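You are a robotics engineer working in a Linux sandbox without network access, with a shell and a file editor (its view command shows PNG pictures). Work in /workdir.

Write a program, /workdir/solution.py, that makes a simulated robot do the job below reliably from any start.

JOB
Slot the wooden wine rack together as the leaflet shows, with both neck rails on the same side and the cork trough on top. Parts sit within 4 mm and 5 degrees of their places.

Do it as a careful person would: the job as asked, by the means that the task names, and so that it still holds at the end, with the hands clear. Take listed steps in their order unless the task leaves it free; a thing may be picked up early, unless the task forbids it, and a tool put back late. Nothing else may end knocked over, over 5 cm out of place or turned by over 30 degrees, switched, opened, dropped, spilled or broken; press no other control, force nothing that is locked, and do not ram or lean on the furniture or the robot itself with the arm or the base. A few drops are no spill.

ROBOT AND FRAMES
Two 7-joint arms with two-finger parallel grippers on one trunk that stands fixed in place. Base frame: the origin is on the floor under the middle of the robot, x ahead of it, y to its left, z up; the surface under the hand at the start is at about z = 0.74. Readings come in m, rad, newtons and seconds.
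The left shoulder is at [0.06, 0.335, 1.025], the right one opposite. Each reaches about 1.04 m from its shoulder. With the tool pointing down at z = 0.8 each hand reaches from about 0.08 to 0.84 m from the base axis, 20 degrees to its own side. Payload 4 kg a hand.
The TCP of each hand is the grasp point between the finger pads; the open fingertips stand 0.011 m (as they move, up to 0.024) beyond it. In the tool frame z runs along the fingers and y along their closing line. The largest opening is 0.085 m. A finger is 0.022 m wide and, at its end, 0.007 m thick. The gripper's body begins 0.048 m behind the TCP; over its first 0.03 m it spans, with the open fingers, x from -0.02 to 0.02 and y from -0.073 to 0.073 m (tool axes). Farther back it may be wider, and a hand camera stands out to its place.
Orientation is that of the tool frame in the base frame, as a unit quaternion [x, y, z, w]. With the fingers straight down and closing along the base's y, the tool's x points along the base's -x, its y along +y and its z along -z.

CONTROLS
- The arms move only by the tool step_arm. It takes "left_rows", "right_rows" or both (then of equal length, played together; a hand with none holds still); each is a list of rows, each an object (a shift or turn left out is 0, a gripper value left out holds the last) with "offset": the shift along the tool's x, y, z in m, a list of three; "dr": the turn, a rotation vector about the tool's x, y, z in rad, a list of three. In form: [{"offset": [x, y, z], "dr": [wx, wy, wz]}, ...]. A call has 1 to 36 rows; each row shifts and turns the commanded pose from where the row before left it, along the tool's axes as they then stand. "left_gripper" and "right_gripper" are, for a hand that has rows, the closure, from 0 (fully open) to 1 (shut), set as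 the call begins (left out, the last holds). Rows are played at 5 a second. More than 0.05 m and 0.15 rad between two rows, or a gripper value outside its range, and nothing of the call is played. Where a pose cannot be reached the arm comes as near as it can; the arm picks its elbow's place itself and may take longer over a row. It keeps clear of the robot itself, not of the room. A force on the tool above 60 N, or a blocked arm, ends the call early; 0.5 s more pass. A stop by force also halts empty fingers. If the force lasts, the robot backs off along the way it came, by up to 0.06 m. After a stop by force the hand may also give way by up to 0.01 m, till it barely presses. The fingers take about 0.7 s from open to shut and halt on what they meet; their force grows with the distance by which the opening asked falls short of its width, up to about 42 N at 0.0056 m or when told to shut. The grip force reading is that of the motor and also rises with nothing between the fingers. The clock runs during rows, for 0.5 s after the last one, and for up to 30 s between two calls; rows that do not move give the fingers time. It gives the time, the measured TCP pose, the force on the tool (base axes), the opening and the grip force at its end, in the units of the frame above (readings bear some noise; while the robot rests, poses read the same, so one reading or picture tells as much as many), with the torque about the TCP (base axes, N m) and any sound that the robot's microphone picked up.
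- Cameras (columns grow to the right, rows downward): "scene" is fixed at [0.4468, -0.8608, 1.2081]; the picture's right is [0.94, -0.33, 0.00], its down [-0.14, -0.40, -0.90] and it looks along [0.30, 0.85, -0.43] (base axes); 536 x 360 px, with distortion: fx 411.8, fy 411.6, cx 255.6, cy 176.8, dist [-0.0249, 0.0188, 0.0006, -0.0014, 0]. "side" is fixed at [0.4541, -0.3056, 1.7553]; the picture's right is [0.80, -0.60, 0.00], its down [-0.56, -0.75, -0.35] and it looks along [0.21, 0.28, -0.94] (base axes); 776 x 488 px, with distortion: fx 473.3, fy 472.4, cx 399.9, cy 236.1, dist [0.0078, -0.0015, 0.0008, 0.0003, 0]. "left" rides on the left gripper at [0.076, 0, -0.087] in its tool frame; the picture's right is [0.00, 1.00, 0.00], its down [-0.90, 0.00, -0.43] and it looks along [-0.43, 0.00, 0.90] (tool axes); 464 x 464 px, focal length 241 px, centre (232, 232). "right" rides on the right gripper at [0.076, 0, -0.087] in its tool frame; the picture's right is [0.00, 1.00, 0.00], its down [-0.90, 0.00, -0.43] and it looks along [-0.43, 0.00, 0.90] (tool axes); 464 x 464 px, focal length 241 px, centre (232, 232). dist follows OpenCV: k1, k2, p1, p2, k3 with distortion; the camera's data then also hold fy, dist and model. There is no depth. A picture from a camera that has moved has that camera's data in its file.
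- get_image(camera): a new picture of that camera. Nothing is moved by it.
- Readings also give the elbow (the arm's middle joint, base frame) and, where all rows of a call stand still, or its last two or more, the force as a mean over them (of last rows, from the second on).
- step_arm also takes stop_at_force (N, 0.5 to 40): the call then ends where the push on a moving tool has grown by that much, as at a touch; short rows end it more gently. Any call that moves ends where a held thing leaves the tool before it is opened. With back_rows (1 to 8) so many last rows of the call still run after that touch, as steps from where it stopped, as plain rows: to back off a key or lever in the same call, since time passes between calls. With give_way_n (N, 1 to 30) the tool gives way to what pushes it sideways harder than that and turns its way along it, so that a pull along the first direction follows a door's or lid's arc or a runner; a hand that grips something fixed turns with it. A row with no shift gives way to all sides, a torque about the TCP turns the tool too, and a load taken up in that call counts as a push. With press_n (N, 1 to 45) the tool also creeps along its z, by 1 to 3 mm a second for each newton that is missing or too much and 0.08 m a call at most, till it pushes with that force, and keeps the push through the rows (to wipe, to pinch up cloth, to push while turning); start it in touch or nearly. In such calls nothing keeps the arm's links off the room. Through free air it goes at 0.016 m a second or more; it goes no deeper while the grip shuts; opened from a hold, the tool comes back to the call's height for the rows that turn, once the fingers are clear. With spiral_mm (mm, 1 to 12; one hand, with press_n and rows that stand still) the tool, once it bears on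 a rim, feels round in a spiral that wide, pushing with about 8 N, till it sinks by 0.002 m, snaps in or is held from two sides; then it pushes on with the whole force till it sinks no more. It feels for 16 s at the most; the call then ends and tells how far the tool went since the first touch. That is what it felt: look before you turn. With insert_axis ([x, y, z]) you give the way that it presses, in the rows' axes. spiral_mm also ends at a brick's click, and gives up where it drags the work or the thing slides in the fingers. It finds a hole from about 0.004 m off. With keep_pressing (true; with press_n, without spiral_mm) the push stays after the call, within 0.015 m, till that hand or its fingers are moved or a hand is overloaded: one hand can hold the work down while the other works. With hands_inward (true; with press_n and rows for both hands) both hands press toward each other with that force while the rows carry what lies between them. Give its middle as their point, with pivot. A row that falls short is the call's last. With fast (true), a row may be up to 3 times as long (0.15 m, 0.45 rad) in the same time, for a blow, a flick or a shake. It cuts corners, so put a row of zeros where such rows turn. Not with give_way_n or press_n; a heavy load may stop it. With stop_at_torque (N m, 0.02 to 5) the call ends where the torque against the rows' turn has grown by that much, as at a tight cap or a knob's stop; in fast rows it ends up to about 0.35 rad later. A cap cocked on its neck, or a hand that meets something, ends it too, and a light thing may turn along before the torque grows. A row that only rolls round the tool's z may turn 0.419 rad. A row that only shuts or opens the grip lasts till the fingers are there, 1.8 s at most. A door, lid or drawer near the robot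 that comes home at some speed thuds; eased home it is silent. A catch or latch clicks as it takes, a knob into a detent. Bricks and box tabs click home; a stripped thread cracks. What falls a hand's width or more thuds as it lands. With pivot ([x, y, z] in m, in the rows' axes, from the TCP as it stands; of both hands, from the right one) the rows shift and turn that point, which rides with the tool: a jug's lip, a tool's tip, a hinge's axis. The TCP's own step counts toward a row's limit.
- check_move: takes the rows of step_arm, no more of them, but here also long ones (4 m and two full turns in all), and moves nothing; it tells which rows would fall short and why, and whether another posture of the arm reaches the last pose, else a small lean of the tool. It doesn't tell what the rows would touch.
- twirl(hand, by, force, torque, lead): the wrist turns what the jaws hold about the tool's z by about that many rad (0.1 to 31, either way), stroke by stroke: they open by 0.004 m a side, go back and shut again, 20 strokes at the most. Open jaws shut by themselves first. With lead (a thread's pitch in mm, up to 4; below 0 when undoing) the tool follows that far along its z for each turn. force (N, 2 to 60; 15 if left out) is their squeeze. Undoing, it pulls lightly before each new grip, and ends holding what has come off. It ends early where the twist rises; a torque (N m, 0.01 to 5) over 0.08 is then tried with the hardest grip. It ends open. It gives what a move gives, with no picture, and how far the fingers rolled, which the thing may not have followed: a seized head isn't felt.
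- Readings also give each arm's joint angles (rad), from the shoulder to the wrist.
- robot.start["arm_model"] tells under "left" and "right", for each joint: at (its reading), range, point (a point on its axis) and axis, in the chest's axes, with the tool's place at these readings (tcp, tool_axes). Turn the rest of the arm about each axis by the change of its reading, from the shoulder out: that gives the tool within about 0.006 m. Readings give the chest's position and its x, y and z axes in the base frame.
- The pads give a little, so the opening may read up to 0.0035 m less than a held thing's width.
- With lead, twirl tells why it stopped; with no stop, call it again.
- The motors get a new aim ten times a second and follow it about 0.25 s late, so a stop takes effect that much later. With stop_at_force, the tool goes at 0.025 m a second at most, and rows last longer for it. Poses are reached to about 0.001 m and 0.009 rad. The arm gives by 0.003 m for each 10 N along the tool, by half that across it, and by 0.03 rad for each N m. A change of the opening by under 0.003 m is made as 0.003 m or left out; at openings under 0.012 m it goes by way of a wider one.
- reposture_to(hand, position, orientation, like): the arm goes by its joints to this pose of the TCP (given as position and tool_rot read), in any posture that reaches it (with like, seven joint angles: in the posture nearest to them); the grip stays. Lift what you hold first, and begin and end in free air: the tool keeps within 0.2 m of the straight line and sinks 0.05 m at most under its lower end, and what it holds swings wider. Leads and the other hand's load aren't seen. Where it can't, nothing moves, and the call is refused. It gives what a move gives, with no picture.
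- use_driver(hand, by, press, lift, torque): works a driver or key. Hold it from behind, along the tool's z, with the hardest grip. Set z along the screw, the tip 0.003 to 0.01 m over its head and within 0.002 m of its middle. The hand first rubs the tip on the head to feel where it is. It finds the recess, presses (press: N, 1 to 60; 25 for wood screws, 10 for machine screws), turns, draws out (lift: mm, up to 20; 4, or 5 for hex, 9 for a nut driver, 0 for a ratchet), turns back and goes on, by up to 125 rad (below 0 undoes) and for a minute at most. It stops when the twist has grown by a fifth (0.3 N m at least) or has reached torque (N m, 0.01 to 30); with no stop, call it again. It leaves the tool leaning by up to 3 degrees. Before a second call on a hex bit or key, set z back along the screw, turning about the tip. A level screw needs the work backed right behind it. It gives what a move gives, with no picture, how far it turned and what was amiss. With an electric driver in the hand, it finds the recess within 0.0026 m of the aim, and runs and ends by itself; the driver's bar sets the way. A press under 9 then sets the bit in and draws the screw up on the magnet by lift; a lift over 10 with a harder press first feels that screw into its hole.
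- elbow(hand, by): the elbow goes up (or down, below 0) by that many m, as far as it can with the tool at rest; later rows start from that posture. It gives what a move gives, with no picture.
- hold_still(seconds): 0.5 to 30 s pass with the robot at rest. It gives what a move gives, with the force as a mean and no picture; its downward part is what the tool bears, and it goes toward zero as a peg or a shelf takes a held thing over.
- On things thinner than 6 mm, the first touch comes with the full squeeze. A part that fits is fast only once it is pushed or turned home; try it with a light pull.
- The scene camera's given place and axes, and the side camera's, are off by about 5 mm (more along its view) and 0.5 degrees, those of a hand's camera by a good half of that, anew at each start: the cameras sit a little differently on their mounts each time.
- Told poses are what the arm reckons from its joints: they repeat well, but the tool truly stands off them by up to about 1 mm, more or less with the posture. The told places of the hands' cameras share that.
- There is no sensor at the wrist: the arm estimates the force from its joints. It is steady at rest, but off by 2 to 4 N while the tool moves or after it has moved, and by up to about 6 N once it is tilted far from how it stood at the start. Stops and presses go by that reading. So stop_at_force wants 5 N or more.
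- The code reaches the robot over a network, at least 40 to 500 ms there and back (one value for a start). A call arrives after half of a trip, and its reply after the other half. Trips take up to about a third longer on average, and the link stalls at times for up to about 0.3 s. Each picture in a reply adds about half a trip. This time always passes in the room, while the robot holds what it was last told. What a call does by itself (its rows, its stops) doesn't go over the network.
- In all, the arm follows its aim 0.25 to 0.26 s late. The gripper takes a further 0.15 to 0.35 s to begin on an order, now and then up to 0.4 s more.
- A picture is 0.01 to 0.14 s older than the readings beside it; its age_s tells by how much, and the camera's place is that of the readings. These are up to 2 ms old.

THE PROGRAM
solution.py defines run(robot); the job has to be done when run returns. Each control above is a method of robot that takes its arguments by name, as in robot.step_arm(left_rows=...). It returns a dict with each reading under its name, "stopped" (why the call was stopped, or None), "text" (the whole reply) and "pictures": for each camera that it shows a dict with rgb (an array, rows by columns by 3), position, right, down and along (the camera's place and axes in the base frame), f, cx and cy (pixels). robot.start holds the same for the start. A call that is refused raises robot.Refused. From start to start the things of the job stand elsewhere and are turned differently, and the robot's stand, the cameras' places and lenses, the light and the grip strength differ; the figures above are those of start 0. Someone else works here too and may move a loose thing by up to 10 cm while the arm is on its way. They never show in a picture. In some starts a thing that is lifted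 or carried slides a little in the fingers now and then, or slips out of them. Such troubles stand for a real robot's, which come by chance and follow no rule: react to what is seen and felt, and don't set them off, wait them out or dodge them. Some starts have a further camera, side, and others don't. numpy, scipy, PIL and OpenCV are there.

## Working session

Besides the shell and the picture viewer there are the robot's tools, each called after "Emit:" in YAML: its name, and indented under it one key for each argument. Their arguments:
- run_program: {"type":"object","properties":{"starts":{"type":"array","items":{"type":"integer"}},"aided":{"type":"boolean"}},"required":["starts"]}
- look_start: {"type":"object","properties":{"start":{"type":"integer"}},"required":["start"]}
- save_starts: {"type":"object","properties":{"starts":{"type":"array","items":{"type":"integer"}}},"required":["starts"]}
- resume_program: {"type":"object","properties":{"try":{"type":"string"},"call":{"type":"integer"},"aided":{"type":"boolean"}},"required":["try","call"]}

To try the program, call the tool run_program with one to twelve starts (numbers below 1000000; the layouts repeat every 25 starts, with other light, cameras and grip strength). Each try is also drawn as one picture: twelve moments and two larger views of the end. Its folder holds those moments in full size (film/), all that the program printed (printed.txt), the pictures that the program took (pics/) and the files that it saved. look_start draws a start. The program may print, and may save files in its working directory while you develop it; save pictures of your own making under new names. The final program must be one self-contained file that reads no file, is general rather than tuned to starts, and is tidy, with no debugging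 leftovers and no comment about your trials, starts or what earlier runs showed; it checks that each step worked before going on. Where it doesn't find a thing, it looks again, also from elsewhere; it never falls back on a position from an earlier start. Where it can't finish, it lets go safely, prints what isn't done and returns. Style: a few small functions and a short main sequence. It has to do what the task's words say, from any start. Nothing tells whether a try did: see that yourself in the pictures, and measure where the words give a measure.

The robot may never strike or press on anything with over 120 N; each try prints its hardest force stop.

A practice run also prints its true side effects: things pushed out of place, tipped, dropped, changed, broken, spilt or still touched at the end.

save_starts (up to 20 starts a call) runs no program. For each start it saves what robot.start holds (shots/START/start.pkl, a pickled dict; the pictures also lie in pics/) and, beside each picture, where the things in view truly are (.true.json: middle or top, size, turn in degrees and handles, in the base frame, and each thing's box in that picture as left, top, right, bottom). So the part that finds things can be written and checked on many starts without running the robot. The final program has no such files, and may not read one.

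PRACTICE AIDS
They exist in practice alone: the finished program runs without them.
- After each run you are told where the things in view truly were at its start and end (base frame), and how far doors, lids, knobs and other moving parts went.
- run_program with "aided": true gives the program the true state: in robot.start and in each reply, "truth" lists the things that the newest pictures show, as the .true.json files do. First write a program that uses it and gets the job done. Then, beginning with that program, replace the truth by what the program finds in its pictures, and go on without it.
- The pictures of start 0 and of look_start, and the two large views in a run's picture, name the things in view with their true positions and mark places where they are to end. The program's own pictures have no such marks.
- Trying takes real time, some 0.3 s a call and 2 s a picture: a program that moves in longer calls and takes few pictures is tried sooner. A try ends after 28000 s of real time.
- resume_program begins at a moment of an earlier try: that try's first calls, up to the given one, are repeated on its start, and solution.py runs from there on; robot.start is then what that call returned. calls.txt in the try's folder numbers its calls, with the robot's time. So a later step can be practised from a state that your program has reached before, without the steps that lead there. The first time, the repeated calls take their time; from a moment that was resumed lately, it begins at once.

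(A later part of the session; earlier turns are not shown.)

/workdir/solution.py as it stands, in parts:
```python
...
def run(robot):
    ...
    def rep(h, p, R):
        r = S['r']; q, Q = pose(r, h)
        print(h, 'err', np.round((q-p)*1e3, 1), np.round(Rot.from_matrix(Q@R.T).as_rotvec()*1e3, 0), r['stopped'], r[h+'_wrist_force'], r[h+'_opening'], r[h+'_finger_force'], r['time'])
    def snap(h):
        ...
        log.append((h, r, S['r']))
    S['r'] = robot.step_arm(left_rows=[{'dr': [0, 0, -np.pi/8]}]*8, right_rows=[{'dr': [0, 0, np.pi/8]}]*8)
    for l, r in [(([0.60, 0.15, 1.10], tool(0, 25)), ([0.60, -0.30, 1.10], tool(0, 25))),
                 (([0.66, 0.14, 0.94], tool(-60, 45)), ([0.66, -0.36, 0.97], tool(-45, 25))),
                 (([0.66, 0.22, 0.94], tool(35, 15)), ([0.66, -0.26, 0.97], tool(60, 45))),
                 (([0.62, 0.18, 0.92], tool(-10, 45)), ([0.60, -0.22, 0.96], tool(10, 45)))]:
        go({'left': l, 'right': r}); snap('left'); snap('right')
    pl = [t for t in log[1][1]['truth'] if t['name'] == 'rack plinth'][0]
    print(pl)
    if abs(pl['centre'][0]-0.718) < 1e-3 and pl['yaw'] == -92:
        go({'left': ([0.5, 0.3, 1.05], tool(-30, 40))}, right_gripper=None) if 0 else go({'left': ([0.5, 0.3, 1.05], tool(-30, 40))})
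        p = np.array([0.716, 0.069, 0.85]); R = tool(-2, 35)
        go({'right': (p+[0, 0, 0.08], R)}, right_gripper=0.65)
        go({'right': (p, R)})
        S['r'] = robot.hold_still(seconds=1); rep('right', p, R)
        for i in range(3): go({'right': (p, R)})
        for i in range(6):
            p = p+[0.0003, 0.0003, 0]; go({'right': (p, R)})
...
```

Emit:
run_program:
  starts: [0]
  aided: true

```text
start 0: the program ran to its end; ended at 57 s after 48 calls; force stops 0; side effects: none; picture: runs/004_start0/film.png
truly, at the start (base frame, m): rack plinth middle [0.718, -0.031, 0.766], turned -92.0 degrees; neck rail middle [0.693, 0.145, 0.779], turned -2.0 degrees; belly rail middle [0.696, 0.265, 0.779], turned -2.0 degrees; rack side middle [0.684, -0.2, 0.805], turned -2.0 degrees; rack side middle [0.683, -0.248, 0.805], turned -2.0 degrees; neck rail middle [0.694, 0.205, 0.779], turned -2.0 degrees; belly rail middle [0.698, 0.325, 0.779], turned -2.0 degrees; rack side middle [0.681, -0.296, 0.805], turned -2.0 degrees; rack side middle [0.68, -0.344, 0.805], turned -2.0 degrees; cork trough middle [0.679, -0.401, 0.761], turned -2.0 degrees; door lever middle [0.339, 0.572, 1.021], turned to -0.0 degrees (shut 0.0, open 40.0); blue work board middle [0.698, -0.03, 0.752], turned -92.0 degrees
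truly, at the end (base frame, m): rack plinth middle [0.66, -0.024, 0.766], turned -50.0 degrees; neck rail middle [0.693, 0.145, 0.779], turned -2.0 degrees; belly rail middle [0.696, 0.265, 0.779], turned -2.0 degrees; rack side middle [0.684, -0.2, 0.805], turned -2.0 degrees; rack side middle [0.683, -0.248, 0.805], turned -2.0 degrees; neck rail middle [0.694, 0.205, 0.779], turned -2.0 degrees; belly rail middle [0.698, 0.325, 0.779], turned -2.0 degrees; rack side middle [0.681, -0.296, 0.805], turned -2.0 degrees; rack side middle [0.68, -0.344, 0.805], turned -2.0 degrees; cork trough middle [0.679, -0.401, 0.761], turned -2.0 degrees; blue work board middle [0.698, -0.03, 0.752], turned -92.0 degrees; door lever middle [0.339, 0.572, 1.021], turned to -0.0 degrees (shut 0.0, open 40.0)
truly, parts that move: door lever turns from 0 (shut) to 40 (open) degrees: -0 at the start, -0 to -0 on the way, -0 at the end
-6. -1. -0.] None [1.8, 1.4, 2.5] 0.0292 0.0 31.7
right err [0.  0.1 0.5] [ 2. -0.  1.] None [1.8, 1.2, 2.6] 0.0292 0.1 32.5
right err [0.  0.1 0.4] [ 2. -0.  1.] None [1.7, 1.1, 2.7] 0.0292 0.1 33.4
right err [-0.5 -1.   0.5] [ 2. -0.  1.] None [2.4, 0.7, 1.3] 0.0292 0.0 34.3
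right err [-0.5 -0.9  0.5] [ 2. -0.  1.] None [2.5, 0.8, 1.2] 0.0292 0.1 35.2
right err [-0.5 -0.9  0.5] [ 2. -0.  1.] None [2.3, 0.9, 1.3] 0.0292 0.0 36.0
right err [-0.9 -1.7  0.3] [ 2. -0.  1.] None [1.7, 1.9, 2.5] 0.0292 0.0 36.9
right err [-0.8 -1.6  0.5] [ 2. -0.  1.] None [1.7, 1.9, 2.4] 0.0292 0.1 37.8
right err [-0.8 -1.6  0.4] [ 2. -0.  1.] None [1.8, 2.0, 2.5] 0.0292 0.1 38.7
right err [-0.8 -1.6  0.9] [ 6. -2. -6.] None [1.5, 1.4, -0.2] 0.0292 0.1 39.6
right err [-0.5 -1.9  1. ] [ 6. -2. -6.] None [1.6, 1.5, -0.5] 0.0292 0.1 40.4
right err [0.7 1.  3.8] [ 2. -5.  2.] None [-2.5, 0.3, 8.7] 0.0296 1.0 42.5
right err [ 1.3 -0.1  4.4] [ 3. -1.  6.] None [-0.4, -0.4, 6.9] 0.012 41.7 44.3
right err [ 1.3  0.  -1.8] [-1. -5.  3.] None [1.3, -0.3, 4.2] 0.012 42.3 45.4
right err [-1.8  1.5 -1.6] [ 3.  1. -9.] None [3.5, 0.2, 6.5] 0.012 41.5 51.7
right err [-2.   1.5  6.4] [ 1.  1. -9.] stopped in row 4 (right hand): the force on the tool changed by as much as was asked; the commanded pose now lies on the row's line, as far along as the tool got [2.6, 1.6, 5.2] 0.012 41.5 53.5
time: 53.5
left_position: [0.5007, 0.3002, 1.0501]
left_tool_rot: [0.906, -0.247, 0.331, 0.09]
left_wrist_force: [0.8, 2.4, -0.4]
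left_wrist_torque: [-0.41, -0.03, -0.15]
left_opening: 0.0853
left_finger_force: 0.0
left_joint angles: [-1.119, 0.058, -0.887, 2.063, -0.749, 0.648, 1.297]
left_elbow: [0.0622, 0.3513, 1.445]
right_position: [0.5937, 0.0501, 0.7844]
right_tool_rot: [0.898, 0.322, 0.283, -0.102]
right_wrist_force: [2.6, 1.6, 5.2]
right_wrist_torque: [-0.54, 0.68, 0.08]
right_opening: 0.012
right_finger_force: 41.5
right_joint angles: [0.621, 0.84, 0.049, 1.752, -2.157, 0.108, 2.222]
right_elbow: [0.3182, -0.1518, 1.3051]
right joints allow a turn about the tool's z of: [6.109, -1.396]
chest position: [0.0, 0.0001, 1.0248]
chest axes: [[1.0, 0.0, 0.0], [0.0, 1.0, 0.0], [0.0, 0.0, 1.0]]
stopped in row 4 (right hand): the force on the tool changed by as much as was asked; the commanded pose now lies on the row's line, as far along as the tool got
right err [-3.5  1.9 -2.3] [ 1. -1. -0.] None [2.6, 2.8, 4.3] 0.0292 0.1 55.0
right err [ 0.9 -0.   0.4] [-3.  3. -1.] None [2.3, -0.1, 1.9] 0.0292 0.1 56.6
```

```bash
cd /workdir; head -32 runs/004_start0/printed.txt | cut -c1-200; python3 -c "
import cv2,numpy as np,pickle
L=pickle.load(open('runs/004_start0/log.pkl','rb'))
ims=[]
for i,(h,r,s) in enumerate(L):
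    a=r['pictures'][h]['rgb'][:,:,::-1].copy(); cv2.putText(a,str(i),(5,25),0,0.9,(0,0,255),2); ims.append(a)
ims=ims[2:5]+ims[8:]
cv2.imwrite('/tmp/a.png',np.vstack([np.hstack(ims[i:i+4]) for i in range(0,8,4)]))
"
```

```text
left err [-0.5 -1.  -0.3] [ 2.  7. -2.] None [2.2, 2.0, 0.1] 0.0853 0.1 5.0
right err [0.6 0.4 0.4] [-1. -1.  6.] None [1.2, 2.5, 1.8] 0.0853 0.1 5.0
left err [0.8 1.1 0.1] [ 1. -7.  1.] None [-0.1, 2.7, 1.1] 0.0853 0.1 8.3
right err [-0.3 -0.8 -0.5] [-3.  3. -4.] None [0.5, 0.9, 1.9] 0.0853 0.0 8.3
left err [-0.2  0.  -0.6] [-1.  7. -0.] None [1.8, 1.5, 1.0] 0.0853 0.1 12.5
right err [-1.1  0.5  0.1] [ 0. -3.  7.] None [-0.1, -0.8, 1.5] 0.0853 0.0 12.5
left err [ 0.2 -0.1 -0.4] [-1. -2.  3.] None [1.2, 3.8, 0.2] 0.0853 0.0 15.9
right err [1.1 0.4 0.4] [ 4.  3. -8.] None [1.4, 1.9, 2.8] 0.0853 0.1 15.9
{'name': 'rack plinth', 'centre': [0.718, -0.031, 0.766], 'size': [0.212, 0.21, 0.034], 'yaw': -92.0, 'tilt': 0, 'foot_top_z': [0.749, 0.783]}
left err [1.  0.6 0.1] [ 2. -4.  1.] None [1.2, 2.4, -0.5] 0.0853 0.1 18.6
right err [-1.1 -0.4 -1.1] [-1.  2. -3.] None [0.2, -0.6, 1.1] 0.0292 0.0 20.8
right err [1.5 0.  2. ] [-4. -5.  0.] None [1.8, 0.8, 2.8] 0.0292 0.0 21.9
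right err [1.  0.4 0.7] [-4. -1.  0.] None [-1.5, 2.1, 3.7] 0.0292 0.0 23.6
right err [-0.6  0.2  0.3] [ 2. -3.  2.] None [1.1, 0.1, 3.3] 0.0292 0.0 24.5
right err [ 0.8 -0.5  0.2] [ 4. -3.  1.] None [0.2, 0.4, 2.8] 0.0292 0.0 25.4
right err [-0.2  0.2 -0.7] [-4. -0.  2.] None [1.2, 0.6, 2.2] 0.0292 0.0 26.3
right err [-0.5 -0.2  0.6] [-4. -1.  0.] None [-0.1, 1.0, 2.6] 0.0292 0.0 27.1
right err [ 0.3 -0.3 -0.8] [ 5.  5. -1.] None [2.9, 0.6, 3.0] 0.0292 0.0 28.0
right err [0.3 0.2 0.1] [-4. -1.  0.] None [-0.4, 1.8, 1.1] 0.0292 0.1 28.9
right err [-0.2 -0.2  0. ] [-4. -1.  0.] None [-0.5, 1.9, 1.1] 0.0292 0.0 29.8
right err [0.2 0.1 0.8] [ 7.  3. -1.] None [0.5, 0.7, 4.2] 0.0292 0.1 30.8
right err [-0.1 -0.1 -1.2] [-6. -1. -0.] None [1.8, 1.4, 2.5] 0.0292 0.0 31.7
right err [0.  0.1 0.5] [ 2. -0.  1.] None [1.8, 1.2, 2.6] 0.0292 0.1 32.5
right err [0.  0.1 0.4] [ 2. -0.  1.] None [1.7, 1.1, 2.7] 0.0292 0.1 33.4
right err [-0.5 -1.   0.5] [ 2. -0.  1.] None [2.4, 0.7, 1.3] 0.0292 0.0 34.3
right err [-0.5 -0.9  0.5] [ 2. -0.  1.] None [2.5, 0.8, 1.2] 0.0292 0.1 35.2
right err [-0.5 -0.9  0.5] [ 2. -0.  1.] None [2.3, 0.9, 1.3] 0.0292 0.0 36.0
right err [-0.9 -1.7  0.3] [ 2. -0.  1.] None [1.7, 1.9, 2.5] 0.0292 0.0 36.9
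right err [-0.8 -1.6  0.5] [ 2. -0.  1.] None [1.7, 1.9, 2.4] 0.0292 0.1 37.8
right err [-0.8 -1.6  0.4] [ 2. -0.  1.] None [1.8, 2.0, 2.5] 0.0292 0.1 38.7
right err [-0.8 -1.6  0.9] [ 6. -2. -6.] None [1.5, 1.4, -0.2] 0.0292 0.1 39.6
right err [-0.5 -1.9  1. ] [ 6. -2. -6.] None [1.6, 1.5, -0.5] 0.0292 0.1 40.4
```

View /tmp/a.png

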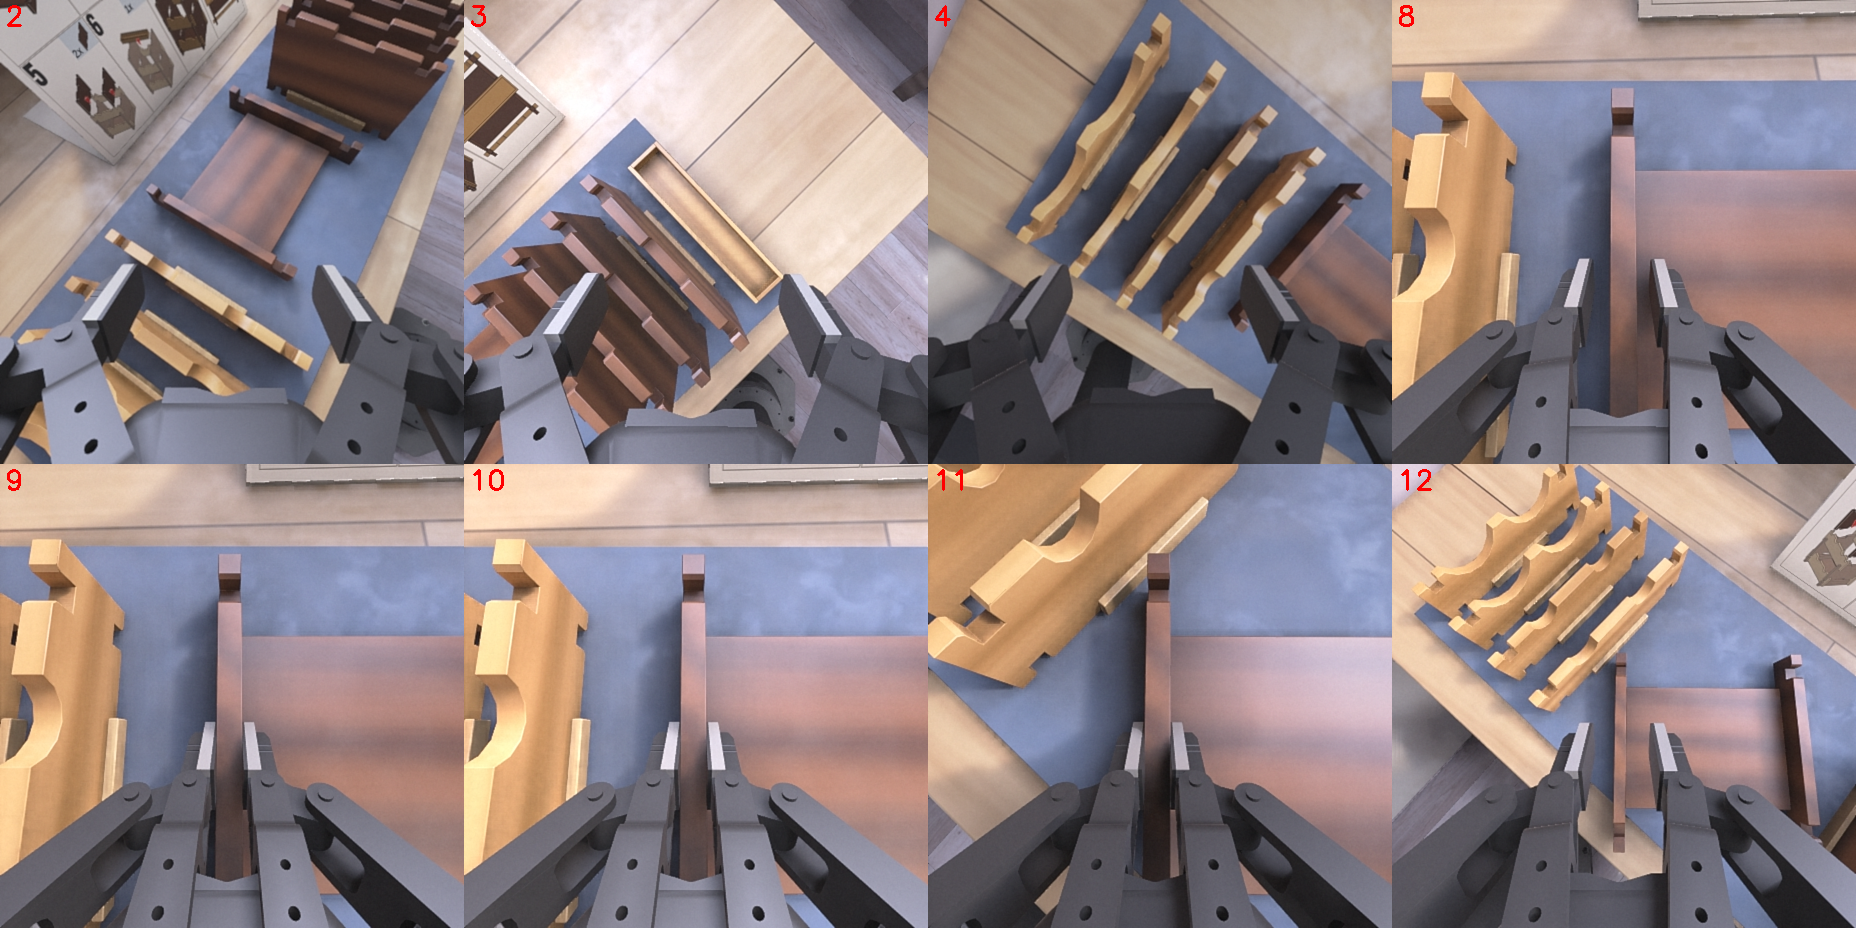

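```bash
cd /workdir; sed -i "s/        print(h, 'err'/        0 and print(h, 'err'/; s/    print(pl)//; s/if abs(pl\['centre'\]\[0\]-0.718) < 1e-3 and pl\['yaw'\] == -92:/if False:/" solution.py; cp solution.py dev/collect.py
```

```text
(no output)
```

Emit:
run_program:
  starts: [31,7,33,11,13,14,17,44,23,49]
  aided: true

```text
start 31: the program ran to its end; ended at 15 s after 13 calls; force stops 0; side effects: none; picture: runs/005_start31/film.png
truly, at the start (base frame, m): rack plinth middle [0.756, 0.027, 0.766], turned -105.0 degrees; neck rail middle [0.724, 0.176, 0.779], turned -1.0 degrees; belly rail middle [0.725, 0.296, 0.779], turned -1.0 degrees; rack side middle [0.72, -0.169, 0.805], turned -1.0 degrees; rack side middle [0.72, -0.217, 0.805], turned -1.0 degrees; neck rail middle [0.725, 0.236, 0.779], turned -1.0 degrees; belly rail middle [0.726, 0.356, 0.779], turned -1.0 degrees; rack side middle [0.719, -0.265, 0.805], turned -1.0 degrees; rack side middle [0.719, -0.313, 0.805], turned -1.0 degrees; cork trough middle [0.718, -0.37, 0.761], turned -1.0 degrees; door lever middle [0.389, 0.622, 1.021], turned to -0.0 degrees (shut 0.0, open 40.0); blue work board middle [0.732, 0.001, 0.752], turned -91.0 degrees
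truly, at the end (base frame, m): rack plinth middle [0.756, 0.027, 0.766], turned -105.0 degrees; neck rail middle [0.724, 0.176, 0.779], turned -1.0 degrees; belly rail middle [0.725, 0.296, 0.779], turned -1.0 degrees; rack side middle [0.72, -0.169, 0.805], turned -1.0 degrees; rack side middle [0.72, -0.217, 0.805], turned -1.0 degrees; neck rail middle [0.725, 0.236, 0.779], turned -1.0 degrees; belly rail middle [0.726, 0.356, 0.779], turned -1.0 degrees; rack side middle [0.719, -0.265, 0.805], turned -1.0 degrees; rack side middle [0.719, -0.313, 0.805], turned -1.0 degrees; cork trough middle [0.718, -0.37, 0.761], turned -1.0 degrees; blue work board middle [0.732, 0.001, 0.752], turned -91.0 degrees
truly, parts that move: door lever turns from 0 (shut) to 40 (open) degrees: -0 at the start, -0 to -0 on the way, -0 at the end

start 7: the program ran to its end; ended at 17 s after 13 calls; force stops 0; side effects: none; picture: runs/005_start7/film.png
truly, at the start (base frame, m): rack plinth middle [0.708, -0.145, 0.766], turned -90.0 degrees; neck rail middle [0.678, 0.03, 0.779], turned 0.0 degrees; belly rail middle [0.678, 0.15, 0.779], turned 0.0 degrees; rack side middle [0.679, -0.315, 0.805], turned 0.0 degrees; rack side middle [0.679, -0.363, 0.805], turned 0.0 degrees; neck rail middle [0.678, 0.09, 0.779], turned 0.0 degrees; belly rail middle [0.678, 0.21, 0.779], turned 0.0 degrees; rack side middle [0.679, -0.411, 0.805], turned 0.0 degrees; rack side middle [0.679, -0.459, 0.805], turned 0.0 degrees; cork trough middle [0.679, -0.516, 0.761], turned 0.0 degrees; blue work board middle [0.688, -0.145, 0.752], turned -90.0 degrees; door lever middle [0.339, 0.522, 1.021], turned to -0.0 degrees (shut 0.0, open 40.0)
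truly, at the end (base frame, m): rack plinth middle [0.708, -0.145, 0.766], turned -90.0 degrees; neck rail middle [0.678, 0.03, 0.779], turned 0.0 degrees; belly rail middle [0.678, 0.15, 0.779], turned 0.0 degrees; rack side middle [0.679, -0.315, 0.805], turned 0.0 degrees; rack side middle [0.679, -0.363, 0.805], turned 0.0 degrees; neck rail middle [0.678, 0.09, 0.779], turned 0.0 degrees; belly rail middle [0.678, 0.21, 0.779], turned 0.0 degrees; rack side middle [0.679, -0.411, 0.805], turned 0.0 degrees; rack side middle [0.679, -0.459, 0.805], turned 0.0 degrees; cork trough middle [0.679, -0.516, 0.761], turned 0.0 degrees; blue work board middle [0.688, -0.145, 0.752], turned -90.0 degrees; wine rack leaflet middle [1.025, -0.173, 0.873], turned -87.0 degrees
truly, parts that move: door lever turns from 0 (shut) to 40 (open) degrees: -0 at the start, -0 to -0 on the way, -0 at the end

start 33: the program ran to its end; ended at 18 s after 13 calls; force stops 0; side effects: none; picture: runs/005_start33/film.png
truly, at the start (base frame, m): rack plinth middle [0.718, 0.014, 0.766], turned -89.0 degrees; neck rail middle [0.686, 0.189, 0.779], turned 1.0 degrees; belly rail middle [0.684, 0.309, 0.779], turned 1.0 degrees; rack side middle [0.691, -0.156, 0.805], turned 1.0 degrees; rack side middle [0.691, -0.204, 0.805], turned 1.0 degrees; neck rail middle [0.685, 0.249, 0.779], turned 1.0 degrees; belly rail middle [0.683, 0.369, 0.779], turned 1.0 degrees; rack side middle [0.692, -0.252, 0.805], turned 1.0 degrees; rack side middle [0.693, -0.3, 0.805], turned 1.0 degrees; cork trough middle [0.718, -0.388, 0.761], turned 14.0 degrees; blue work board middle [0.698, 0.014, 0.752], turned -89.0 degrees
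truly, at the end (base frame, m): rack plinth middle [0.718, 0.014, 0.766], turned -89.0 degrees; neck rail middle [0.686, 0.189, 0.779], turned 1.0 degrees; belly rail middle [0.684, 0.309, 0.779], turned 1.0 degrees; rack side middle [0.691, -0.156, 0.805], turned 1.0 degrees; rack side middle [0.691, -0.204, 0.805], turned 1.0 degrees; neck rail middle [0.685, 0.249, 0.779], turned 1.0 degrees; belly rail middle [0.683, 0.369, 0.779], turned 1.0 degrees; rack side middle [0.692, -0.252, 0.805], turned 1.0 degrees; rack side middle [0.693, -0.3, 0.805], turned 1.0 degrees; cork trough middle [0.718, -0.388, 0.761], turned 14.0 degrees; blue work board middle [0.698, 0.014, 0.752], turned -89.0 degrees

start 11: the program ran to its end; ended at 11 s after 13 calls; force stops 0; side effects: none; picture: runs/005_start11/film.png
truly, at the start (base frame, m): rack plinth middle [0.707, -0.076, 0.766], turned -92.0 degrees; neck rail middle [0.683, 0.1, 0.779], turned -2.0 degrees; belly rail middle [0.688, 0.22, 0.779], turned -2.0 degrees; rack side middle [0.67, -0.245, 0.805], turned -2.0 degrees; rack side middle [0.668, -0.293, 0.805], turned -2.0 degrees; neck rail middle [0.686, 0.16, 0.779], turned -2.0 degrees; belly rail middle [0.69, 0.28, 0.779], turned -2.0 degrees; rack side middle [0.667, -0.341, 0.805], turned -2.0 degrees; rack side middle [0.665, -0.389, 0.805], turned -2.0 degrees; cork trough middle [0.695, -0.481, 0.76], turned 17.0 degrees; door lever middle [0.339, 0.572, 1.021], turned to -0.0 degrees (shut 0.0, open 40.0)
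truly, at the end (base frame, m): rack plinth middle [0.707, -0.076, 0.766], turned -92.0 degrees; neck rail middle [0.683, 0.1, 0.779], turned -2.0 degrees; belly rail middle [0.688, 0.22, 0.779], turned -2.0 degrees; rack side middle [0.67, -0.245, 0.805], turned -2.0 degrees; rack side middle [0.668, -0.293, 0.805], turned -2.0 degrees; neck rail middle [0.686, 0.16, 0.779], turned -2.0 degrees; belly rail middle [0.69, 0.28, 0.779], turned -2.0 degrees; rack side middle [0.667, -0.341, 0.805], turned -2.0 degrees; rack side middle [0.665, -0.389, 0.805], turned -2.0 degrees; cork trough middle [0.695, -0.481, 0.76], turned 17.0 degrees; blue work board middle [0.687, -0.075, 0.752], turned -92.0 degrees; door lever middle [0.339, 0.572, 1.021], turned to -0.0 degrees (shut 0.0, open 40.0)
truly, parts that move: door lever turns from 0 (shut) to 40 (open) degrees: -0 at the start, -0 to -0 on the way, -0 at the end

start 13: the program ran to its end; ended at 17 s after 13 calls; force stops 0; side effects: none; picture: runs/005_start13/film.png
truly, at the start (base frame, m): rack plinth middle [0.791, -0.037, 0.766], turned 6.0 degrees; neck rail middle [0.728, 0.106, 0.779], turned 0.0 degrees; belly rail middle [0.728, 0.226, 0.779], turned 0.0 degrees; rack side middle [0.728, -0.239, 0.805], turned 0.0 degrees; rack side middle [0.728, -0.287, 0.805], turned 0.0 degrees; neck rail middle [0.728, 0.166, 0.779], turned 0.0 degrees; belly rail middle [0.727, 0.286, 0.779], turned 0.0 degrees; rack side middle [0.728, -0.335, 0.805], turned 0.0 degrees; rack side middle [0.728, -0.383, 0.805], turned 0.0 degrees; cork trough middle [0.773, -0.464, 0.761], turned -175.0 degrees; door lever middle [0.389, 0.572, 1.021], turned to -0.0 degrees (shut 0.0, open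 40.0)
truly, at the end (base frame, m): rack plinth middle [0.791, -0.037, 0.766], turned 6.0 degrees; neck rail middle [0.728, 0.106, 0.779], turned 0.0 degrees; belly rail middle [0.728, 0.226, 0.779], turned 0.0 degrees; rack side middle [0.728, -0.239, 0.805], turned 0.0 degrees; rack side middle [0.728, -0.287, 0.805], turned 0.0 degrees; neck rail middle [0.728, 0.166, 0.779], turned 0.0 degrees; belly rail middle [0.727, 0.286, 0.779], turned 0.0 degrees; rack side middle [0.728, -0.335, 0.805], turned 0.0 degrees; rack side middle [0.728, -0.383, 0.805], turned 0.0 degrees; cork trough middle [0.773, -0.464, 0.761], turned -175.0 degrees; blue work board middle [0.738, -0.069, 0.752], turned -90.0 degrees
truly, parts that move: door lever turns from 0 (shut) to 40 (open) degrees: -0 at the start, -0 to -0 on the way, -0 at the end

start 14: the program ran to its end; ended at 15 s after 13 calls; force stops 0; side effects: none; picture: runs/005_start14/film.png
truly, at the start (base frame, m): rack plinth middle [0.789, -0.037, 0.766], turned 103.0 degrees; neck rail middle [0.73, 0.147, 0.779], turned 0.0 degrees; belly rail middle [0.73, 0.267, 0.779], turned 0.0 degrees; rack side middle [0.73, -0.198, 0.805], turned 0.0 degrees; rack side middle [0.73, -0.246, 0.805], turned 0.0 degrees; neck rail middle [0.73, 0.207, 0.779], turned 0.0 degrees; belly rail middle [0.73, 0.327, 0.779], turned 0.0 degrees; rack side middle [0.73, -0.294, 0.805], turned 0.0 degrees; rack side middle [0.73, -0.342, 0.805], turned 0.0 degrees; cork trough middle [0.735, -0.44, 0.758], turned 179.0 degrees; blue work board middle [0.74, -0.028, 0.752], turned -90.0 degrees
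truly, at the end (base frame, m): rack plinth middle [0.789, -0.037, 0.766], turned 103.0 degrees; neck rail middle [0.73, 0.147, 0.779], turned 0.0 degrees; belly rail middle [0.73, 0.267, 0.779], turned 0.0 degrees; rack side middle [0.73, -0.198, 0.805], turned 0.0 degrees; rack side middle [0.73, -0.246, 0.805], turned 0.0 degrees; neck rail middle [0.73, 0.207, 0.779], turned 0.0 degrees; belly rail middle [0.73, 0.327, 0.779], turned 0.0 degrees; rack side middle [0.73, -0.294, 0.805], turned 0.0 degrees; rack side middle [0.73, -0.342, 0.805], turned 0.0 degrees; cork trough middle [0.735, -0.44, 0.758], turned 179.0 degrees; blue work board middle [0.74, -0.028, 0.752], turned -90.0 degrees

start 17: the program ran to its end; ended at 21 s after 13 calls; force stops 0; side effects: none; picture: runs/005_start17/film.png
truly, at the start (base frame, m): rack plinth middle [0.795, 0.017, 0.766], turned -171.0 degrees; neck rail middle [0.737, 0.185, 0.779], turned -1.0 degrees; belly rail middle [0.739, 0.305, 0.779], turned -1.0 degrees; rack side middle [0.73, -0.16, 0.805], turned -1.0 degrees; rack side middle [0.729, -0.208, 0.805], turned -1.0 degrees; neck rail middle [0.738, 0.245, 0.779], turned -1.0 degrees; belly rail middle [0.74, 0.365, 0.779], turned -1.0 degrees; rack side middle [0.728, -0.256, 0.805], turned -1.0 degrees; rack side middle [0.727, -0.304, 0.805], turned -1.0 degrees; cork trough middle [0.689, -0.368, 0.761], turned -179.0 degrees; blue work board middle [0.743, 0.01, 0.752], turned -91.0 degrees
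truly, at the end (base frame, m): rack plinth middle [0.795, 0.017, 0.766], turned -171.0 degrees; neck rail middle [0.737, 0.185, 0.779], turned -1.0 degrees; belly rail middle [0.739, 0.305, 0.779], turned -1.0 degrees; rack side middle [0.73, -0.16, 0.805], turned -1.0 degrees; rack side middle [0.729, -0.208, 0.805], turned -1.0 degrees; neck rail middle [0.738, 0.245, 0.779], turned -1.0 degrees; belly rail middle [0.74, 0.365, 0.779], turned -1.0 degrees; rack side middle [0.728, -0.256, 0.805], turned -1.0 degrees; rack side middle [0.727, -0.304, 0.805], turned -1.0 degrees; cork trough middle [0.689, -0.368, 0.761], turned -179.0 degrees; blue work board middle [0.743, 0.01, 0.752], turned -91.0 degrees

start 44: the program ran to its end; ended at 16 s after 13 calls; force stops 0; side effects: none; picture: runs/005_start44/film.png
truly, at the start (base frame, m): rack plinth middle [0.739, -0.089, 0.766], turned 175.0 degrees; neck rail middle [0.683, 0.107, 0.779], turned -1.0 degrees; belly rail middle [0.686, 0.227, 0.779], turned -1.0 degrees; rack side middle [0.675, -0.238, 0.805], turned -1.0 degrees; rack side middle [0.674, -0.286, 0.805], turned -1.0 degrees; neck rail middle [0.684, 0.167, 0.779], turned -1.0 degrees; belly rail middle [0.687, 0.287, 0.779], turned -1.0 degrees; rack side middle [0.673, -0.334, 0.805], turned -1.0 degrees; rack side middle [0.671, -0.382, 0.805], turned -1.0 degrees; cork trough middle [0.652, -0.478, 0.759], turned 171.0 degrees; blue work board middle [0.689, -0.069, 0.752], turned -91.0 degrees
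truly, at the end (base frame, m): rack plinth middle [0.739, -0.089, 0.766], turned 175.0 degrees; neck rail middle [0.683, 0.107, 0.779], turned -1.0 degrees; belly rail middle [0.686, 0.227, 0.779], turned -1.0 degrees; rack side middle [0.675, -0.238, 0.805], turned -1.0 degrees; rack side middle [0.674, -0.286, 0.805], turned -1.0 degrees; neck rail middle [0.684, 0.167, 0.779], turned -1.0 degrees; belly rail middle [0.687, 0.287, 0.779], turned -1.0 degrees; rack side middle [0.673, -0.334, 0.805], turned -1.0 degrees; rack side middle [0.671, -0.382, 0.805], turned -1.0 degrees; cork trough middle [0.652, -0.478, 0.759], turned 171.0 degrees; blue work board middle [0.689, -0.069, 0.752], turned -91.0 degrees; wine rack leaflet middle [0.99, -0.047, 0.873], turned -90.0 degrees

start 23: the program ran to its end; ended at 14 s after 13 calls; force stops 0; side effects: none; picture: runs/005_start23/film.png
truly, at the start (base frame, m): rack plinth middle [0.739, 0.028, 0.766], turned -72.0 degrees; neck rail middle [0.678, 0.203, 0.779], turned 1.0 degrees; belly rail middle [0.675, 0.323, 0.779], turned 1.0 degrees; rack side middle [0.684, -0.142, 0.805], turned 1.0 degrees; rack side middle [0.685, -0.19, 0.805], turned 1.0 degrees; neck rail middle [0.676, 0.263, 0.779], turned 1.0 degrees; belly rail middle [0.674, 0.383, 0.779], turned 1.0 degrees; rack side middle [0.686, -0.238, 0.805], turned 1.0 degrees; rack side middle [0.686, -0.286, 0.805], turned 1.0 degrees; cork trough middle [0.688, -0.343, 0.761], turned 1.0 degrees; door lever middle [0.339, 0.672, 1.021], turned to -0.0 degrees (shut 0.0, open 40.0); blue work board middle [0.691, 0.028, 0.752], turned -89.0 degrees
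truly, at the end (base frame, m): rack plinth middle [0.739, 0.028, 0.766], turned -72.0 degrees; neck rail middle [0.678, 0.203, 0.779], turned 1.0 degrees; belly rail middle [0.675, 0.323, 0.779], turned 1.0 degrees; rack side middle [0.684, -0.142, 0.805], turned 1.0 degrees; rack side middle [0.685, -0.19, 0.805], turned 1.0 degrees; neck rail middle [0.676, 0.263, 0.779], turned 1.0 degrees; belly rail middle [0.674, 0.383, 0.779], turned 1.0 degrees; rack side middle [0.686, -0.238, 0.805], turned 1.0 degrees; rack side middle [0.686, -0.286, 0.805], turned 1.0 degrees; cork trough middle [0.688, -0.343, 0.761], turned 1.0 degrees; blue work board middle [0.691, 0.028, 0.752], turned -89.0 degrees
truly, parts that move: door lever turns from 0 (shut) to 40 (open) degrees: -0 at the start, -0 to -0 on the way, -0 at the end

start 49: the program ran to its end; ended at 17 s after 13 calls; force stops 0; side effects: none; picture: runs/005_start49/film.png
truly, at the start (base frame, m): rack plinth middle [0.759, -0.028, 0.766], turned -93.0 degrees; neck rail middle [0.738, 0.149, 0.779], turned -3.0 degrees; belly rail middle [0.745, 0.269, 0.779], turned -3.0 degrees; rack side middle [0.721, -0.196, 0.805], turned -3.0 degrees; rack side middle [0.718, -0.244, 0.805], turned -3.0 degrees; neck rail middle [0.741, 0.209, 0.779], turned -3.0 degrees; belly rail middle [0.748, 0.328, 0.779], turned -3.0 degrees; rack side middle [0.716, -0.292, 0.805], turned -3.0 degrees; rack side middle [0.713, -0.34, 0.805], turned -3.0 degrees; cork trough middle [0.668, -0.426, 0.761], turned -169.0 degrees
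truly, at the end (base frame, m): rack plinth middle [0.759, -0.028, 0.766], turned -93.0 degrees; neck rail middle [0.738, 0.149, 0.779], turned -3.0 degrees; belly rail middle [0.745, 0.269, 0.779], turned -3.0 degrees; rack side middle [0.721, -0.196, 0.805], turned -3.0 degrees; rack side middle [0.718, -0.244, 0.805], turned -3.0 degrees; neck rail middle [0.741, 0.209, 0.779], turned -3.0 degrees; belly rail middle [0.748, 0.328, 0.779], turned -3.0 degrees; rack side middle [0.716, -0.292, 0.805], turned -3.0 degrees; rack side middle [0.713, -0.34, 0.805], turned -3.0 degrees; cork trough middle [0.668, -0.426, 0.761], turned -169.0 degrees; blue work board middle [0.739, -0.027, 0.752], turned -93.0 degrees
```

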